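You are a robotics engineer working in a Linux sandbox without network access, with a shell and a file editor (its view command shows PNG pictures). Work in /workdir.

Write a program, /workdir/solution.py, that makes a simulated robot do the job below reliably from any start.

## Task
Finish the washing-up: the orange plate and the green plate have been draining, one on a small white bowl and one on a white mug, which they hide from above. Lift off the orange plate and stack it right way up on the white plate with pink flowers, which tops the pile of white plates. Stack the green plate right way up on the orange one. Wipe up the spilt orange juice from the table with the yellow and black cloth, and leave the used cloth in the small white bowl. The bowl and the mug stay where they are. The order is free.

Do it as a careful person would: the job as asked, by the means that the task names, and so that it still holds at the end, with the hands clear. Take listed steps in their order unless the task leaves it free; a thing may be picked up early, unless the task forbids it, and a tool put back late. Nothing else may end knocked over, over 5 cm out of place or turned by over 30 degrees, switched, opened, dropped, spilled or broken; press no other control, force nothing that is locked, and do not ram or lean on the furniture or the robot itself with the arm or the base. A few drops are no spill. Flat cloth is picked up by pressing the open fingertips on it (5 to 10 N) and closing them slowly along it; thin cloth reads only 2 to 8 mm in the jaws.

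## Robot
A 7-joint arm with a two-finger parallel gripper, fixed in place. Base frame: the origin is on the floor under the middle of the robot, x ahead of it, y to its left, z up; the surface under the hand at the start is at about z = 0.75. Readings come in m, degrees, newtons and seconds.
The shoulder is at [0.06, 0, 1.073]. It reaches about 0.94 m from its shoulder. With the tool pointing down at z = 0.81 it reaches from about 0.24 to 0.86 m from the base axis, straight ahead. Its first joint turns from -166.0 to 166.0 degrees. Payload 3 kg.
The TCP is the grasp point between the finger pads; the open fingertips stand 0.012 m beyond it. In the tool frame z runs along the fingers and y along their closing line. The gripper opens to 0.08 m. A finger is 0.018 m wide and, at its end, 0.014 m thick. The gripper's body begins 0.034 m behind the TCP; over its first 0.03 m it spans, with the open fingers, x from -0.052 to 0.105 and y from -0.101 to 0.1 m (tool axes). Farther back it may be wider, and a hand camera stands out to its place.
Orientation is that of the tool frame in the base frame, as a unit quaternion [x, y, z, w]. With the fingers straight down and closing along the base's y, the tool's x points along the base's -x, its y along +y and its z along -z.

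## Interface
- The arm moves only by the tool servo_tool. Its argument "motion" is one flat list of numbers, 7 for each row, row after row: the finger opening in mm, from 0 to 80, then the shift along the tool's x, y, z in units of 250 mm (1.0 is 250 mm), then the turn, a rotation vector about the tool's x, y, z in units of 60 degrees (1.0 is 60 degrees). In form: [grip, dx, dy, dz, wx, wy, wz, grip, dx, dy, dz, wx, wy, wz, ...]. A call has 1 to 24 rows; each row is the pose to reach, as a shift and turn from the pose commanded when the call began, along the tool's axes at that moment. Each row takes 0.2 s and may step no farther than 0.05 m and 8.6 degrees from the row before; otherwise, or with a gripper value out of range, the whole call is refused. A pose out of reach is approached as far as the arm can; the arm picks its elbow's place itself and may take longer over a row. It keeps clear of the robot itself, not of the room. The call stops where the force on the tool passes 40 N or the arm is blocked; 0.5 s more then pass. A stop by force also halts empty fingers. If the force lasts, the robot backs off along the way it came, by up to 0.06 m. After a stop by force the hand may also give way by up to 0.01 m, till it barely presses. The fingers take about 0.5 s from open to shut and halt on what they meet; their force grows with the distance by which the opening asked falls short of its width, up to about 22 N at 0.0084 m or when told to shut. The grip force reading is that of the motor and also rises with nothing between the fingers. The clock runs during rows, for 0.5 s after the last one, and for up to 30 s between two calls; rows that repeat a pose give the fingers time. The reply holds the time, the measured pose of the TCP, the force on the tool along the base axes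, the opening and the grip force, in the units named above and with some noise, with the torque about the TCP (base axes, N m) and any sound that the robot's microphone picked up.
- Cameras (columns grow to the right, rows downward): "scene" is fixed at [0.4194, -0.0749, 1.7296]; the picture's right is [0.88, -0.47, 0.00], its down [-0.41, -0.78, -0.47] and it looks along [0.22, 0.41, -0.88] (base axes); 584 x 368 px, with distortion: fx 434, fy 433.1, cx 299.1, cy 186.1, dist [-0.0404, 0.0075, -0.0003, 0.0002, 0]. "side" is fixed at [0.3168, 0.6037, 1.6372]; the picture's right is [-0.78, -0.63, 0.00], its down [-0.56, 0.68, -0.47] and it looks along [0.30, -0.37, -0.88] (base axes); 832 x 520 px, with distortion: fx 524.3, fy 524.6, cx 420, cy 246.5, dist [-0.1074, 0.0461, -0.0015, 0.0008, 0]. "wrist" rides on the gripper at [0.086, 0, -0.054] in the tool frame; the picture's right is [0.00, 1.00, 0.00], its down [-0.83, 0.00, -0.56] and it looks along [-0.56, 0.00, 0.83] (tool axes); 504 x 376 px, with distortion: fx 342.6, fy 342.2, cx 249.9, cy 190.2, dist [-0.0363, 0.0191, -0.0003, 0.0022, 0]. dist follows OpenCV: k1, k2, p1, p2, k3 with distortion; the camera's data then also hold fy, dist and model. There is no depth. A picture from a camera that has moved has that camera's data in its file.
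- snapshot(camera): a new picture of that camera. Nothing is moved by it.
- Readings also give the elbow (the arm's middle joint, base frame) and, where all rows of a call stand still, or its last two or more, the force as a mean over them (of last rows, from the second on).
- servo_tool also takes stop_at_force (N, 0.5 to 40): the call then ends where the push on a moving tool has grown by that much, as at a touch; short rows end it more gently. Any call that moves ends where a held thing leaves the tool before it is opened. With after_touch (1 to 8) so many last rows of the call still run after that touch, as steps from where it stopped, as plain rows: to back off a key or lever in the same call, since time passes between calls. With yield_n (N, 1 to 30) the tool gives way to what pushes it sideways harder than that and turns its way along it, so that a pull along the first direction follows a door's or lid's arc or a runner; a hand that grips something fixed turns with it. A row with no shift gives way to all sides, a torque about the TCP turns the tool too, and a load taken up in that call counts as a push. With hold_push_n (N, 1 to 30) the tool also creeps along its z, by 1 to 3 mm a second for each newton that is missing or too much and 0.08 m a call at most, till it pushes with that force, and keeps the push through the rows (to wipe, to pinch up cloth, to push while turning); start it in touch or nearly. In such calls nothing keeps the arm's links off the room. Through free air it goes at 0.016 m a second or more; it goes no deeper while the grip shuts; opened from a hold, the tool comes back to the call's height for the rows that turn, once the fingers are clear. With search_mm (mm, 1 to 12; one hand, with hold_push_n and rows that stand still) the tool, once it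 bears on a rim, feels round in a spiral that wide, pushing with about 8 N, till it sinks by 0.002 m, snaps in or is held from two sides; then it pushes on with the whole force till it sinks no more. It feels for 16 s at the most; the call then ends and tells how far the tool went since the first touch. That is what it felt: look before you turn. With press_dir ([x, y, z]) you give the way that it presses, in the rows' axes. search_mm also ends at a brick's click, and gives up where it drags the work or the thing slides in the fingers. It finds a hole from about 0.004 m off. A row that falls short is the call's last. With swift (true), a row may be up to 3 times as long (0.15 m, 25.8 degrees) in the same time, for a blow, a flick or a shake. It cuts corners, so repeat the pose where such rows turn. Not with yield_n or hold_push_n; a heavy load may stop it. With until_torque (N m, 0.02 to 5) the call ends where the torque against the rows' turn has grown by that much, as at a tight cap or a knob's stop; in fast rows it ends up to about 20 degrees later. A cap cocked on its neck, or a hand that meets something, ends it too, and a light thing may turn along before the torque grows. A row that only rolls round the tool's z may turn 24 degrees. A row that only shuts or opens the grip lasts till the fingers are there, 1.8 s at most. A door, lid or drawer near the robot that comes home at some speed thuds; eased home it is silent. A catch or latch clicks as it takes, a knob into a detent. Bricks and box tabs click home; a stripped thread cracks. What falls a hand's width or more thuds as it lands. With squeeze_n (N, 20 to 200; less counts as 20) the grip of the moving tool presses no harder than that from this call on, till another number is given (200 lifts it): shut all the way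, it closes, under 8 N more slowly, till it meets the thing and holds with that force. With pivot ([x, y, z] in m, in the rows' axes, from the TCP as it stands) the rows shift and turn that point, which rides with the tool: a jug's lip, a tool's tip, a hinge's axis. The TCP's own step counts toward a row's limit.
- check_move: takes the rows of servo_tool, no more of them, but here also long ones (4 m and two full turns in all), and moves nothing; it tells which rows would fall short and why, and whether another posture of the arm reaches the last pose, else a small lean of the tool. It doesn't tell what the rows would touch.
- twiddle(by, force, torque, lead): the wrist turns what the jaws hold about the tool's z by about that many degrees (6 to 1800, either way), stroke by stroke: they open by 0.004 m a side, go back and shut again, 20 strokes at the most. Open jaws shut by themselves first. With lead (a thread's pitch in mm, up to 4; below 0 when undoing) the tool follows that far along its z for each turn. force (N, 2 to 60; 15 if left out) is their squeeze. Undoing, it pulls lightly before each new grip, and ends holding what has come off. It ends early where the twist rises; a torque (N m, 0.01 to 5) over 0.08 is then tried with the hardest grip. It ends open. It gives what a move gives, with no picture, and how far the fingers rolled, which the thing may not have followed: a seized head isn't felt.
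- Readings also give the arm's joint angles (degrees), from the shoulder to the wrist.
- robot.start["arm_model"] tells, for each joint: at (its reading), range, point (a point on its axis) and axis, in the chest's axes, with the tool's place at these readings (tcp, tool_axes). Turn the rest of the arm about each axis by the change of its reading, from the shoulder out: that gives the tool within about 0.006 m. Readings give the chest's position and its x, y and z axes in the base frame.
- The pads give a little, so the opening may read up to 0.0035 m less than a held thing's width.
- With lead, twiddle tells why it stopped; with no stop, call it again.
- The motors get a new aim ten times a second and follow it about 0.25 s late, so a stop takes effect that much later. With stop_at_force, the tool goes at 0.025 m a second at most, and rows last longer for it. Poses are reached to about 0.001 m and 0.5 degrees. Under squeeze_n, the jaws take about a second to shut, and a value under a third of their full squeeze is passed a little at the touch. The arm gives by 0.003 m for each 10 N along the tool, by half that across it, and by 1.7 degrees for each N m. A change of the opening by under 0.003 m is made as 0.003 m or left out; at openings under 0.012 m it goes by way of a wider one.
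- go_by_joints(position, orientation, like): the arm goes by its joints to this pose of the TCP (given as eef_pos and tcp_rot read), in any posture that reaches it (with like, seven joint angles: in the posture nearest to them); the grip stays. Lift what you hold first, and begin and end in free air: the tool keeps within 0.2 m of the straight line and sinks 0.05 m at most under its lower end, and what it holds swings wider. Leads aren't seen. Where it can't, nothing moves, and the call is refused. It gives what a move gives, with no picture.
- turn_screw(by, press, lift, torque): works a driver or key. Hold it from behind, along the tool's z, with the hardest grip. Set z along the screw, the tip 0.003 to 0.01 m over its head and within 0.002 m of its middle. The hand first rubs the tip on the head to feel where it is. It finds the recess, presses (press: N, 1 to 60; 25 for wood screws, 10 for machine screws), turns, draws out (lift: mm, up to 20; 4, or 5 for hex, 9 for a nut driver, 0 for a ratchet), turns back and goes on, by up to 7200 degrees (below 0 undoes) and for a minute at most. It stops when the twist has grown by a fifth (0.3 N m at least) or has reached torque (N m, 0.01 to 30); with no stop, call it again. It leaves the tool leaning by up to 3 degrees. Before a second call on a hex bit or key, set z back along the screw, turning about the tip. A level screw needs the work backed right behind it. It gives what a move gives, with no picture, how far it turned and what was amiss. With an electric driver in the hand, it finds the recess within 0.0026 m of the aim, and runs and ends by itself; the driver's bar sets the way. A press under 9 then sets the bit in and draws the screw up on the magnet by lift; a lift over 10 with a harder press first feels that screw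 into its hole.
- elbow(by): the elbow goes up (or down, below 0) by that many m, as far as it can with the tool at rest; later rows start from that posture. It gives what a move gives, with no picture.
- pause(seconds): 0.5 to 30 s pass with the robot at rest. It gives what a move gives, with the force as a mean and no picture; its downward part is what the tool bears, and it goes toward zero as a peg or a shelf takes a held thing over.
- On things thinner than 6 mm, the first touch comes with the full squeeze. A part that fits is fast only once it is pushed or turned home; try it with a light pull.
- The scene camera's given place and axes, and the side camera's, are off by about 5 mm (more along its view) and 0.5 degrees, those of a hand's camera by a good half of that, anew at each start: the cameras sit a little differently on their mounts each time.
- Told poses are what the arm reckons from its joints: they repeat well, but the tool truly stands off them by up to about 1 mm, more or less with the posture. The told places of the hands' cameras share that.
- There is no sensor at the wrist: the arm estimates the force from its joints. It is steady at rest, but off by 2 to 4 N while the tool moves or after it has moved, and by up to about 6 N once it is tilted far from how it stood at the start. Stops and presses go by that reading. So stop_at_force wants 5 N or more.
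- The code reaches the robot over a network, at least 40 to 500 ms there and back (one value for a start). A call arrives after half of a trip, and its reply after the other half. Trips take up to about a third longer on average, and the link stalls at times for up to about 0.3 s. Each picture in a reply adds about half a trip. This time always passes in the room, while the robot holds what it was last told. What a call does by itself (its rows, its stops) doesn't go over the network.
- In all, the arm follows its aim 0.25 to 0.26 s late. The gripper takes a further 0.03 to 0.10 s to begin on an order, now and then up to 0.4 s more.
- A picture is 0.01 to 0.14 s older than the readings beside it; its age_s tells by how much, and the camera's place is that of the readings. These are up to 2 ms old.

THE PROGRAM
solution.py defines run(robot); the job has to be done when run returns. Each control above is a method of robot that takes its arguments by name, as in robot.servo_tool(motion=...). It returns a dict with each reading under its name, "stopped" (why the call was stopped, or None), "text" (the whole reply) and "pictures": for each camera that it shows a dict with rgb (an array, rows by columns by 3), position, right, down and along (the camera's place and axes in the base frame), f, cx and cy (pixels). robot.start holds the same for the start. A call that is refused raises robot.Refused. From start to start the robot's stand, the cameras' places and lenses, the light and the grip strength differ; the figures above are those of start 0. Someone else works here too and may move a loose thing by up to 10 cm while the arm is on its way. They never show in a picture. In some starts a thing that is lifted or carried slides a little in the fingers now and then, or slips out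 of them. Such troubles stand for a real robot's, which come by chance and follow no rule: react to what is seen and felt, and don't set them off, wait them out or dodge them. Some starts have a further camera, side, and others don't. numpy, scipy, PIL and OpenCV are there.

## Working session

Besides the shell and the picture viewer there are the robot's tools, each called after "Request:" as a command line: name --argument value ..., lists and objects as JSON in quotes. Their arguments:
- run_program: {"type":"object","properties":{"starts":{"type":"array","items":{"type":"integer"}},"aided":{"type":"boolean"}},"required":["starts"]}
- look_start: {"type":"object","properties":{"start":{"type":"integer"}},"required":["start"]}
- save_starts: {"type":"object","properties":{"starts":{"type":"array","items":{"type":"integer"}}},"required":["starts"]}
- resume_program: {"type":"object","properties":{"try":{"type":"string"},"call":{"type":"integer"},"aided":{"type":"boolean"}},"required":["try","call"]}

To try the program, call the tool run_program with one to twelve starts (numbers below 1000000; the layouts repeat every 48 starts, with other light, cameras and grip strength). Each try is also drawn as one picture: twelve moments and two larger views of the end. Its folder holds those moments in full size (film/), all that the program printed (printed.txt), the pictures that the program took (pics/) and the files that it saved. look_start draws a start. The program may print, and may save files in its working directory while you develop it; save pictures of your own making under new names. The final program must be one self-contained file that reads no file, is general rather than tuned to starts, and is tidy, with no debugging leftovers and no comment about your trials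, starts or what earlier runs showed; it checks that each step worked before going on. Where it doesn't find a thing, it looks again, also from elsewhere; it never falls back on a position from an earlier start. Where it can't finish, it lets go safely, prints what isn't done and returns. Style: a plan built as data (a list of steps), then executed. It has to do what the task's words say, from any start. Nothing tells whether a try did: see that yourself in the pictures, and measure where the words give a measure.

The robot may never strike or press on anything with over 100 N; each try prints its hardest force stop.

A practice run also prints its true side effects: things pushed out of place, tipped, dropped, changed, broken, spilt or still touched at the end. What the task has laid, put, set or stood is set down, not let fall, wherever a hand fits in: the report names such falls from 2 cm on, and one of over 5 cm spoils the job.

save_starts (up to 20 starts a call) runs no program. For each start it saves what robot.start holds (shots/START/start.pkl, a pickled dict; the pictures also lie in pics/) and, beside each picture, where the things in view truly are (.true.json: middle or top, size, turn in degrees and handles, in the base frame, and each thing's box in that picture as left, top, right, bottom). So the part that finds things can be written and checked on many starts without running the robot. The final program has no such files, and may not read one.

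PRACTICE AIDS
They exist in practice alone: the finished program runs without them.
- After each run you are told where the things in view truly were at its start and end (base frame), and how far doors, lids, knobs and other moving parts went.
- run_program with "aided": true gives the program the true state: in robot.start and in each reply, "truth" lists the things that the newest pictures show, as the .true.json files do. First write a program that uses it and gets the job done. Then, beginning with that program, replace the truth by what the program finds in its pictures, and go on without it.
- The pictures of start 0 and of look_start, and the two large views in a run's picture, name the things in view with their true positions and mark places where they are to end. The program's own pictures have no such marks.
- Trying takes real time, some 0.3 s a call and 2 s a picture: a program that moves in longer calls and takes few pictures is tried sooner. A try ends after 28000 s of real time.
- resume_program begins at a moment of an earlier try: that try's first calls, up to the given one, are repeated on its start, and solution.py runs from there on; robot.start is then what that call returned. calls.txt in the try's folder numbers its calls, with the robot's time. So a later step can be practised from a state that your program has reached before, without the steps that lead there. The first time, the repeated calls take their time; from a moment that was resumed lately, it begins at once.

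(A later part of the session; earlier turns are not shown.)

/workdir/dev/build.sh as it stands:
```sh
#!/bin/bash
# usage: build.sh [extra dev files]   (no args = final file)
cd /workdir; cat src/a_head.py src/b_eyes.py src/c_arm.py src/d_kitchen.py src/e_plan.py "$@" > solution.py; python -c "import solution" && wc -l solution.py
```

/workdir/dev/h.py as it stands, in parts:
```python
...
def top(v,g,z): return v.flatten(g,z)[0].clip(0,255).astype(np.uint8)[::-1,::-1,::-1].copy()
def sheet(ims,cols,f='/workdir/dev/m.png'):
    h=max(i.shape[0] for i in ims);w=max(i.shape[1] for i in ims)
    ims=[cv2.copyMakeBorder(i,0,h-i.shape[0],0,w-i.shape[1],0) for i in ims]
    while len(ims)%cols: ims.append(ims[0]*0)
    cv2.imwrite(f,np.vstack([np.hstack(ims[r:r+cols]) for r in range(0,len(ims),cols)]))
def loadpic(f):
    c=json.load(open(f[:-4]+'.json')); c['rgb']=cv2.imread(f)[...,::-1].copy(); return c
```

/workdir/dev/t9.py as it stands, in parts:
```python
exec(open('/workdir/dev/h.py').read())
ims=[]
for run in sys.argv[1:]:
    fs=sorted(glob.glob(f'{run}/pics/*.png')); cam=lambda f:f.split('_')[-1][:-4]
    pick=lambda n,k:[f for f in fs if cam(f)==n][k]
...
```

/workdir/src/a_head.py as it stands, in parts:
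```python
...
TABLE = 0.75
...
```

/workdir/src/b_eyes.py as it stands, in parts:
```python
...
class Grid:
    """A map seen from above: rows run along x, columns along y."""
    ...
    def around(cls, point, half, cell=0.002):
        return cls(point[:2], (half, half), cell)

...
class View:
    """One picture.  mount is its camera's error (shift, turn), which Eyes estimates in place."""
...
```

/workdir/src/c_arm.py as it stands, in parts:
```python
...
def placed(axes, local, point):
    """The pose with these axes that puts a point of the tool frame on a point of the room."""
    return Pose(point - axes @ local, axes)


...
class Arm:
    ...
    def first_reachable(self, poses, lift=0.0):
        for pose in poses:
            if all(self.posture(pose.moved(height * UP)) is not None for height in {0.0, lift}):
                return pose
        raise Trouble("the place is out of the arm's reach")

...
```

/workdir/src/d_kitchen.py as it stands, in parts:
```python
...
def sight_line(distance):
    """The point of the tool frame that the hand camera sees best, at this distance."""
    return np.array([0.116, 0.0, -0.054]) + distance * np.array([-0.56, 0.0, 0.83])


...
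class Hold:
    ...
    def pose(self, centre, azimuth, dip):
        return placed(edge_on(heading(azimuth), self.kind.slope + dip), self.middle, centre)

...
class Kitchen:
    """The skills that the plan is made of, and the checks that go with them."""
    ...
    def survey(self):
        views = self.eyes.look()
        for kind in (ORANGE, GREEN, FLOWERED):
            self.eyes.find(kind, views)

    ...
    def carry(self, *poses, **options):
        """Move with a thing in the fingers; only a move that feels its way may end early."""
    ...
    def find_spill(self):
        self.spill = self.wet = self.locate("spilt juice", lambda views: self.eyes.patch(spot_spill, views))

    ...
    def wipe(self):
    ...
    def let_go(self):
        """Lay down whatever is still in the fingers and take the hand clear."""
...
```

View /workdir/dev/m.png

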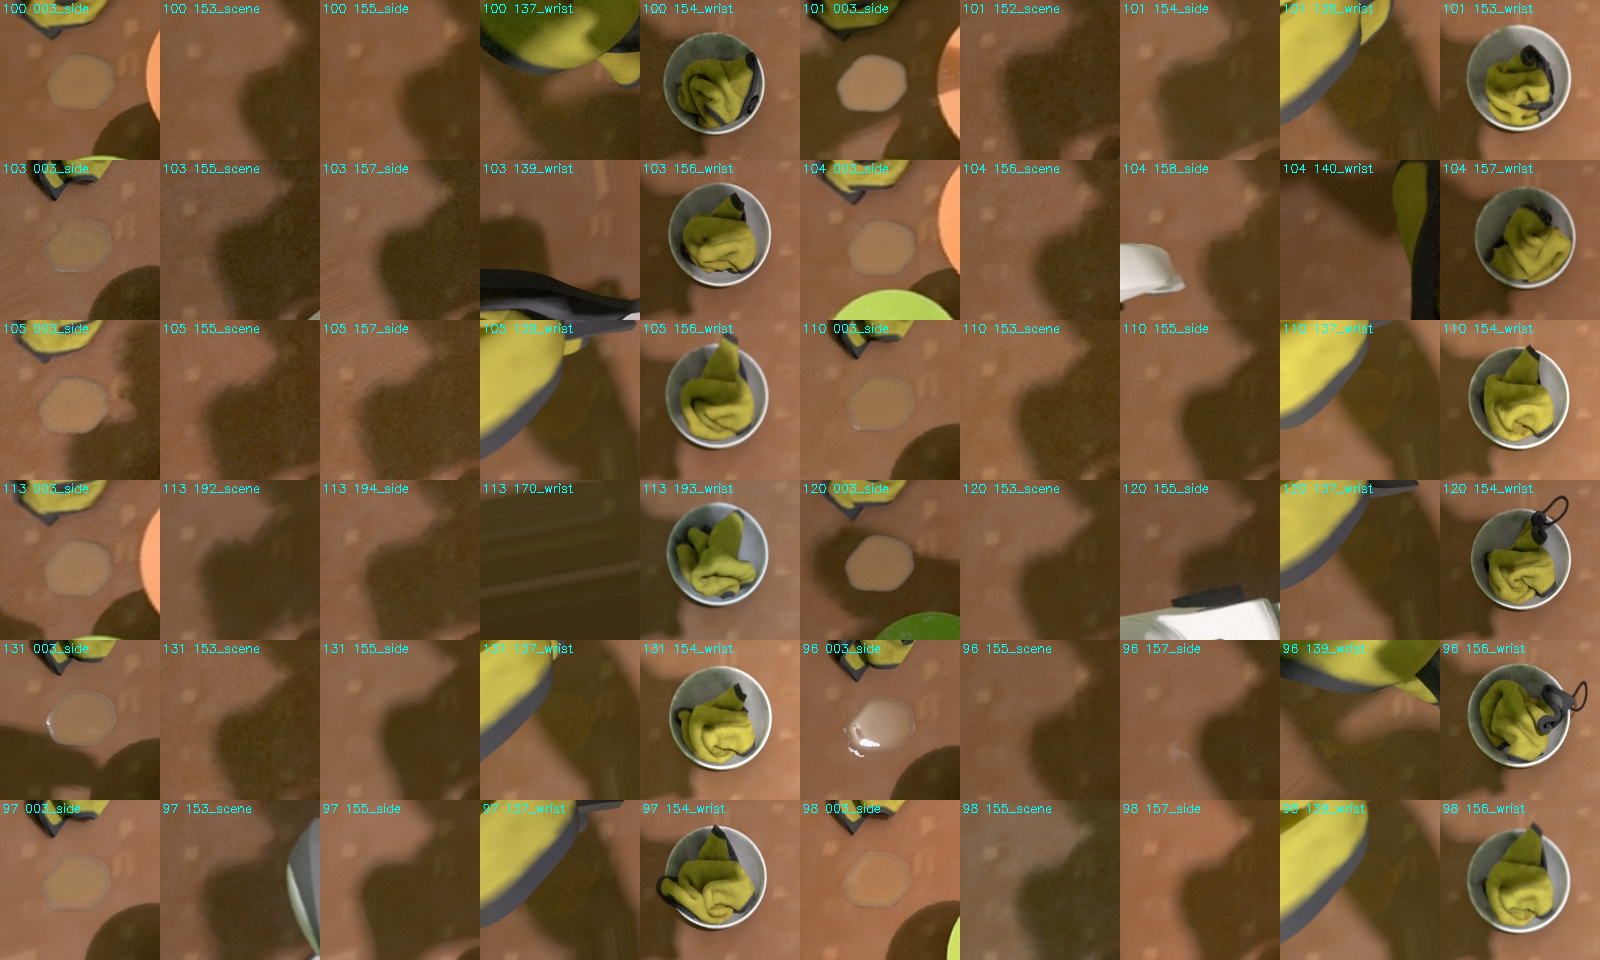

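View /workdir/runs/019_start120/film.png

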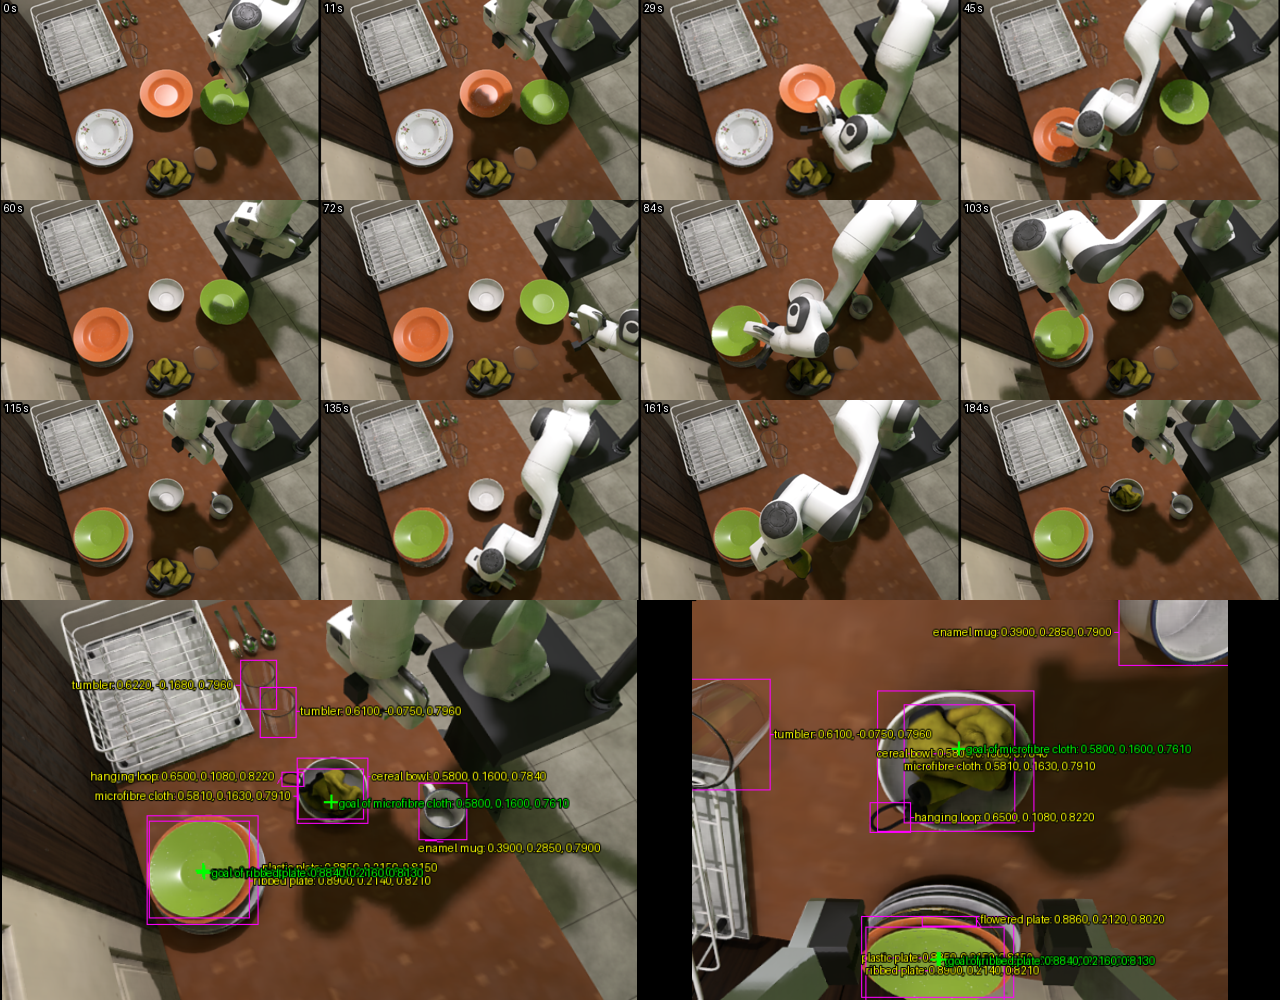

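```bash
cd /workdir && cat dev/h.py | head -40; ls runs/019_start96/pics | tail -15; tail -25 runs/019_start96/calls.txt | cut -c1-150; ls runs/019_start96/film
```

```text
import sys,pickle,json,time,os,glob
exec(open('/workdir/src/a_head.py').read()+open('/workdir/src/b_eyes.py').read())
np.set_printoptions(precision=1,suppress=True,linewidth=200)
def tru(T,name):
    t=[x for x in T if x['name']==name]
    if not t: return None
    t=t[0]; c=np.array(t['centre'])
    return np.r_[c[:2],t['foot_top_z'][1]-0.0012] if 'foot_top_z' in t and t.get('tilt',0)<1.5 else c+[0,0,0.016]
def shot(s):
    return pickle.load(open(f'/workdir/shots/{s}/start.pkl','rb')), json.load(open(f'/workdir/shots/{s}/pics/000_scene.true.json'))['things']
def top(v,g,z): return v.flatten(g,z)[0].clip(0,255).astype(np.uint8)[::-1,::-1,::-1].copy()
def sheet(ims,cols,f='/workdir/dev/m.png'):
    h=max(i.shape[0] for i in ims);w=max(i.shape[1] for i in ims)
    ims=[cv2.copyMakeBorder(i,0,h-i.shape[0],0,w-i.shape[1],0) for i in ims]
    while len(ims)%cols: ims.append(ims[0]*0)
    cv2.imwrite(f,np.vstack([np.hstack(ims[r:r+cols]) for r in range(0,len(ims),cols)]))
def loadpic(f):
    c=json.load(open(f[:-4]+'.json')); c['rgb']=cv2.imread(f)[...,::-1].copy(); return c
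139_wrist.png
140_side.json
140_side.png
141_scene.json
141_scene.png
142_wrist.json
142_wrist.png
143_side.json
143_side.png
155_scene.json
155_scene.png
156_wrist.json
156_wrist.png
157_side.json
157_side.png
111 188.5 s servo_tool
112 190.9 s servo_tool
113 193.8 s servo_tool
114 199.3 s servo_tool
115 204.7 s servo_tool
116 207.3 s servo_tool
117 209.6 s servo_tool
118 210.0 s snapshot
119 210.8 s snapshot
120 211.5 s snapshot
121 212.3 s snapshot
122 213.0 s snapshot
123 213.8 s snapshot
124 217.0 s servo_tool
125 219.0 s servo_tool
126 224.9 s servo_tool
127 227.1 s servo_tool
128 229.9 s servo_tool
129 231.8 s servo_tool
130 234.0 s servo_tool
131 236.0 s servo_tool
132 237.8 s go_by_joints
133 238.3 s snapshot
134 239.0 s snapshot
135 239.7 s snapshot
00_0s.png
01_14s.png
02_30s.png
03_57s.png
04_75s.png
05_88s.png
06_106s.png
07_130s.png
08_148s.png
09_183s.png
10_212s.png
11_240s.png
```

```bash
cd /workdir && cat > /tmp/z.py <<'E'
exec(open('/workdir/dev/h.py').read())
run='runs/019_start96'
fs=sorted(glob.glob(f'{run}/pics/*.png'),key=lambda f:int(f.split('/')[-1].split('_')[0]))
cam=lambda f:f.split('_')[-1][:-4]
ims=[]
for f in fs[:3]+fs[-9:]:
    v=View(cam(f),loadpic(f),np.zeros(6))
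    im=top(v,Grid.around([.55,.505],0.1,0.0006),TABLE); im=(255*(im/255.)**0.6).astype(np.uint8)
    cv2.putText(im,f.split('/')[-1][:-4],(2,14),0,0.5,(255,255,0),1); ims.append(im)
sheet(ims,4)
E
python /tmp/z.py
```

```text
(no output)
```

View /workdir/dev/m.png

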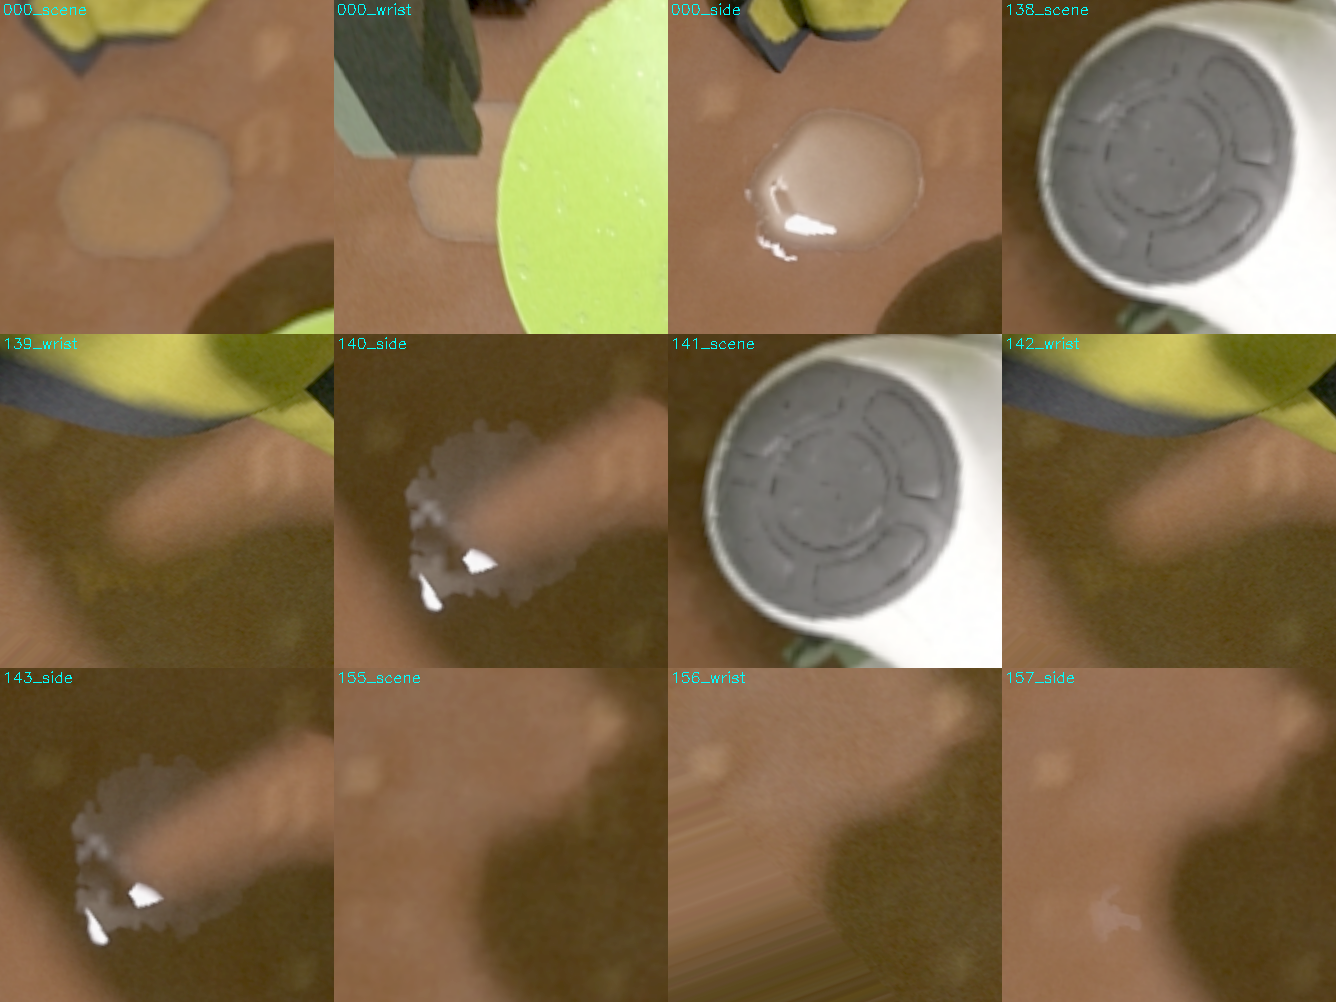

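```bash
cd /workdir && cat > dev/film_exp.py <<'E'

WIPES = 1
def run(robot):
    k = Kitchen(robot); k.survey(); k.find_spill()
    for n in range(WIPES):
        k.wipe()
    axes, spill = k.arm.pose.axes, k.spill
    k.carry(placed(axes, sight_line(0.4) + [0, 0.18, 0], spill.centre))
    for n in range(8):
        r = robot.snapshot(camera="side"); robot.snapshot(camera="wrist")
        print(n, k.arm.reading["t"], r.get("t"))
        robot.pause(seconds=4)
E
dev/build.sh dev/film_exp.py
```

```text
1210 solution.py
```

Request:
run_program --starts '[96]' --aided false

```text
start 96: the program crashed; ended at 66 s after 34 calls; force stops 0; side effects: cloth is still touched; picture: runs/020_start96/film.png
truly, at the start (base frame, m): plastic plate middle [0.58, 0.21, 0.819], turned -90.0 degrees; flowered plate middle [0.886, 0.261, 0.802], turned -90.0 degrees; ribbed plate middle [0.39, 0.35, 0.847], turned -90.0 degrees; microfibre cloth middle [0.715, 0.513, 0.768], its own corners [[0.607, 0.546, 0.755], [0.715, 0.51, 0.753], [0.763, 0.473, 0.753], [0.717, 0.51, 0.791]], 31% lying open; cereal bowl middle [0.58, 0.21, 0.784], turned -90.0 degrees; enamel mug middle [0.39, 0.335, 0.79], turned -90.0 degrees
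truly, at the end (base frame, m): plastic plate middle [0.58, 0.21, 0.819], turned -90.0 degrees; flowered plate middle [0.886, 0.261, 0.802], turned -90.0 degrees; ribbed plate middle [0.39, 0.35, 0.847], turned -90.0 degrees; microfibre cloth middle [0.573, 0.601, 0.929], its own corners [[0.619, 0.604, 0.86], [0.564, 0.609, 0.972], [0.64, 0.632, 0.921], [0.528, 0.573, 0.783]], 13% lying open; hanging loop middle [0.63, 0.622, 0.905]; enamel mug middle [0.39, 0.335, 0.79], turned -90.0 degrees
Traceback (most recent call last):
  File "solution.py", line 1206, in run
    k.carry(placed(axes, sight_line(0.4) + [0, 0.18, 0], spill.centre))
    ~~~~~~~^^^^^^^^^^^^^^^^^^^^^^^^^^^^^^^^^^^^^^^^^^^^^^^^^^^^^^^^^^^^
  File "solution.py", line 962, in carry
    raise Trouble(f"a move ended early: {self.arm.reading['stopped'] or 'out of reach'}")
<run_path>.Trouble: a move ended early: out of reach
```

```bash
cd /workdir && sed -i 's/^WIPES = 1/WIPES = 2/' dev/film_exp.py && dev/build.sh dev/film_exp.py
```

```text
1210 solution.py
```

Request:
run_program --starts '[96]' --aided false

```text
start 96: the program crashed; ended at 85 s after 40 calls; force stops 0; side effects: cloth is still touched; picture: runs/021_start96/film.png
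truly, at the start (base frame, m): plastic plate middle [0.58, 0.21, 0.819], turned -90.0 degrees; flowered plate middle [0.886, 0.261, 0.802], turned -90.0 degrees; ribbed plate middle [0.39, 0.35, 0.847], turned -90.0 degrees; microfibre cloth middle [0.715, 0.513, 0.768], its own corners [[0.607, 0.546, 0.755], [0.715, 0.51, 0.753], [0.763, 0.473, 0.753], [0.717, 0.51, 0.791]], 31% lying open; cereal bowl middle [0.58, 0.21, 0.784], turned -90.0 degrees; enamel mug middle [0.39, 0.335, 0.79], turned -90.0 degrees
truly, at the end (base frame, m): plastic plate middle [0.58, 0.21, 0.819], turned -90.0 degrees; flowered plate middle [0.886, 0.261, 0.802], turned -90.0 degrees; ribbed plate middle [0.39, 0.35, 0.847], turned -90.0 degrees; microfibre cloth middle [0.572, 0.601, 0.929], its own corners [[0.615, 0.615, 0.861], [0.557, 0.607, 0.974], [0.641, 0.631, 0.917], [0.523, 0.561, 0.786]], 13% lying open; hanging loop middle [0.634, 0.619, 0.903]; enamel mug middle [0.39, 0.335, 0.79], turned -90.0 degrees
Traceback (most recent call last):
  File "solution.py", line 1206, in run
    k.carry(placed(axes, sight_line(0.4) + [0, 0.18, 0], spill.centre))
    ~~~~~~~^^^^^^^^^^^^^^^^^^^^^^^^^^^^^^^^^^^^^^^^^^^^^^^^^^^^^^^^^^^^
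  File "solution.py", line 962, in carry
    raise Trouble(f"a move ended early: {self.arm.reading['stopped'] or 'out of reach'}")
<run_path>.Trouble: a move ended early: out of reach
```

```bash
cd /workdir && cat > dev/film_exp.py <<'E'

WIPES = 1
def run(robot):
    k = Kitchen(robot); k.survey(); k.find_spill()
    for n in range(WIPES):
        k.wipe()
    axes, spill = k.arm.pose.axes, k.spill
    k.carry(k.arm.first_reachable(placed(axes, sight_line(0.4) + [0, s, 0], spill.centre) for s in (-0.18, -0.26, 0.18)))
    for n in range(8):
        robot.snapshot(camera="side"); robot.snapshot(camera="wrist")
        print(n, robot.pause(seconds=4)["t"], end="; ")
    k.let_go()
E
dev/build.sh dev/film_exp.py
```

```text
1210 solution.py
```

Request:
run_program --starts '[96]' --aided false

```text
start 96: the program ran to its end; ended at 135 s after 62 calls; force stops 0; side effects: none; picture: runs/022_start96/film.png
truly, at the start (base frame, m): plastic plate middle [0.58, 0.21, 0.819], turned -90.0 degrees; flowered plate middle [0.886, 0.261, 0.802], turned -90.0 degrees; ribbed plate middle [0.39, 0.35, 0.847], turned -90.0 degrees; microfibre cloth middle [0.715, 0.513, 0.768], its own corners [[0.607, 0.546, 0.755], [0.715, 0.51, 0.753], [0.763, 0.473, 0.753], [0.717, 0.51, 0.791]], 31% lying open; cereal bowl middle [0.58, 0.21, 0.784], turned -90.0 degrees; enamel mug middle [0.39, 0.335, 0.79], turned -90.0 degrees
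truly, at the end (base frame, m): plastic plate middle [0.58, 0.21, 0.819], turned -90.0 degrees; flowered plate middle [0.886, 0.261, 0.802], turned -90.0 degrees; ribbed plate middle [0.39, 0.35, 0.847], turned -90.0 degrees; microfibre cloth middle [0.674, 0.357, 0.774], its own corners [[0.715, 0.375, 0.753], [0.678, 0.351, 0.78], [0.715, 0.4, 0.759], [0.632, 0.322, 0.752]], 21% lying open; hanging loop middle [0.736, 0.391, 0.754]; large soup plate middle [0.88, 0.27, 0.787], turned -90.0 degrees; lettered plate middle [0.885, 0.261, 0.794], turned -90.0 degrees; large soup plate middle [0.884, 0.274, 0.777], turned 40.0 degrees; large soup plate middle [0.884, 0.273, 0.769], turned -80.0 degrees; enamel mug middle [0.39, 0.335, 0.79], turned -90.0 degrees; tumbler middle [0.61, -0.025, 0.796], turned -90.0 degrees
0 71.8; 1 78.3; 2 84.8; 3 91.3; 4 97.7; 5 104.2; 6 110.6; 7 117.1;
```

```bash
cd /workdir && sed -i 's/^WIPES = 1/WIPES = 2/' dev/film_exp.py && dev/build.sh dev/film_exp.py
```

```text
1210 solution.py
```

Request:
run_program --starts '[96]' --aided false

```text
start 96: the program ran to its end; ended at 153 s after 68 calls; force stops 0; side effects: none; picture: runs/023_start96/film.png
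truly, at the start (base frame, m): plastic plate middle [0.58, 0.21, 0.819], turned -90.0 degrees; flowered plate middle [0.886, 0.261, 0.802], turned -90.0 degrees; ribbed plate middle [0.39, 0.35, 0.847], turned -90.0 degrees; microfibre cloth middle [0.715, 0.513, 0.768], its own corners [[0.607, 0.546, 0.755], [0.715, 0.51, 0.753], [0.763, 0.473, 0.753], [0.717, 0.51, 0.791]], 31% lying open; cereal bowl middle [0.58, 0.21, 0.784], turned -90.0 degrees; enamel mug middle [0.39, 0.335, 0.79], turned -90.0 degrees
truly, at the end (base frame, m): plastic plate middle [0.58, 0.21, 0.819], turned -90.0 degrees; flowered plate middle [0.886, 0.261, 0.802], turned -90.0 degrees; ribbed plate middle [0.39, 0.35, 0.847], turned -90.0 degrees; microfibre cloth middle [0.676, 0.36, 0.774], its own corners [[0.715, 0.36, 0.753], [0.677, 0.364, 0.791], [0.726, 0.422, 0.753], [0.627, 0.311, 0.753]], 23% lying open; hanging loop middle [0.735, 0.405, 0.754]; large soup plate middle [0.88, 0.27, 0.787], turned -90.0 degrees; lettered plate middle [0.885, 0.261, 0.794], turned -90.0 degrees; large soup plate middle [0.884, 0.274, 0.777], turned 40.0 degrees; large soup plate middle [0.884, 0.273, 0.769], turned -80.0 degrees; enamel mug middle [0.39, 0.335, 0.79], turned -90.0 degrees; tumbler middle [0.61, -0.025, 0.796], turned -90.0 degrees
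truly, parts that move: room door turns from 0 (shut) to 85 (open) degrees: 0 at the start, 0 to 0 on the way, 0 at the end
0 90.1; 1 96.7; 2 103.2; 3 109.7; 4 116.2; 5 122.8; 6 129.3; 7 135.7;
```

```bash
cd /workdir && dev/build.sh && cat > /tmp/z.py <<'E'
exec(open('/workdir/dev/h.py').read())
ims=[]
for c in ('side','wrist'):
  for run in ('runs/022_start96','runs/023_start96'):
    fs=sorted(glob.glob(f'{run}/pics/*_{c}.png'),key=lambda f:int(f.split('/')[-1].split('_')[0]))
    for f in fs[-8:]:
        v=View(c,loadpic(f),np.zeros(6))
        im=top(v,Grid.around([.55,.505],0.09,0.001),TABLE); im=(255*(im/255.)**0.6).astype(np.uint8)
        cv2.putText(im,run[5:8]+' '+f.split('/')[-1][:-4],(2,14),0,0.5,(255,255,0),1); ims.append(im)
sheet(ims,8)
E
python /tmp/z.py
```

```text
1198 solution.py
```

View /workdir/dev/m.png

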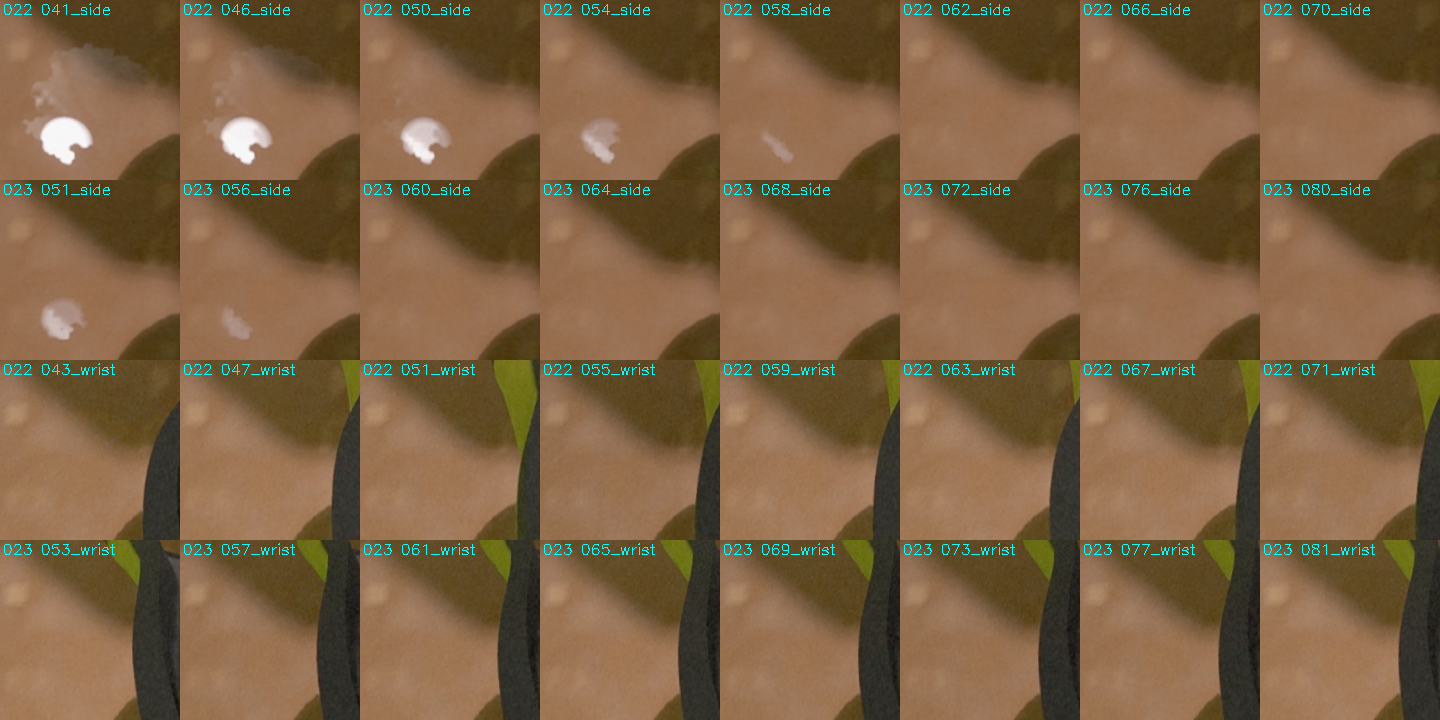

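```bash
cd /workdir && cmp solution.py dev/final_019.py && echo same
```

```text
same
```

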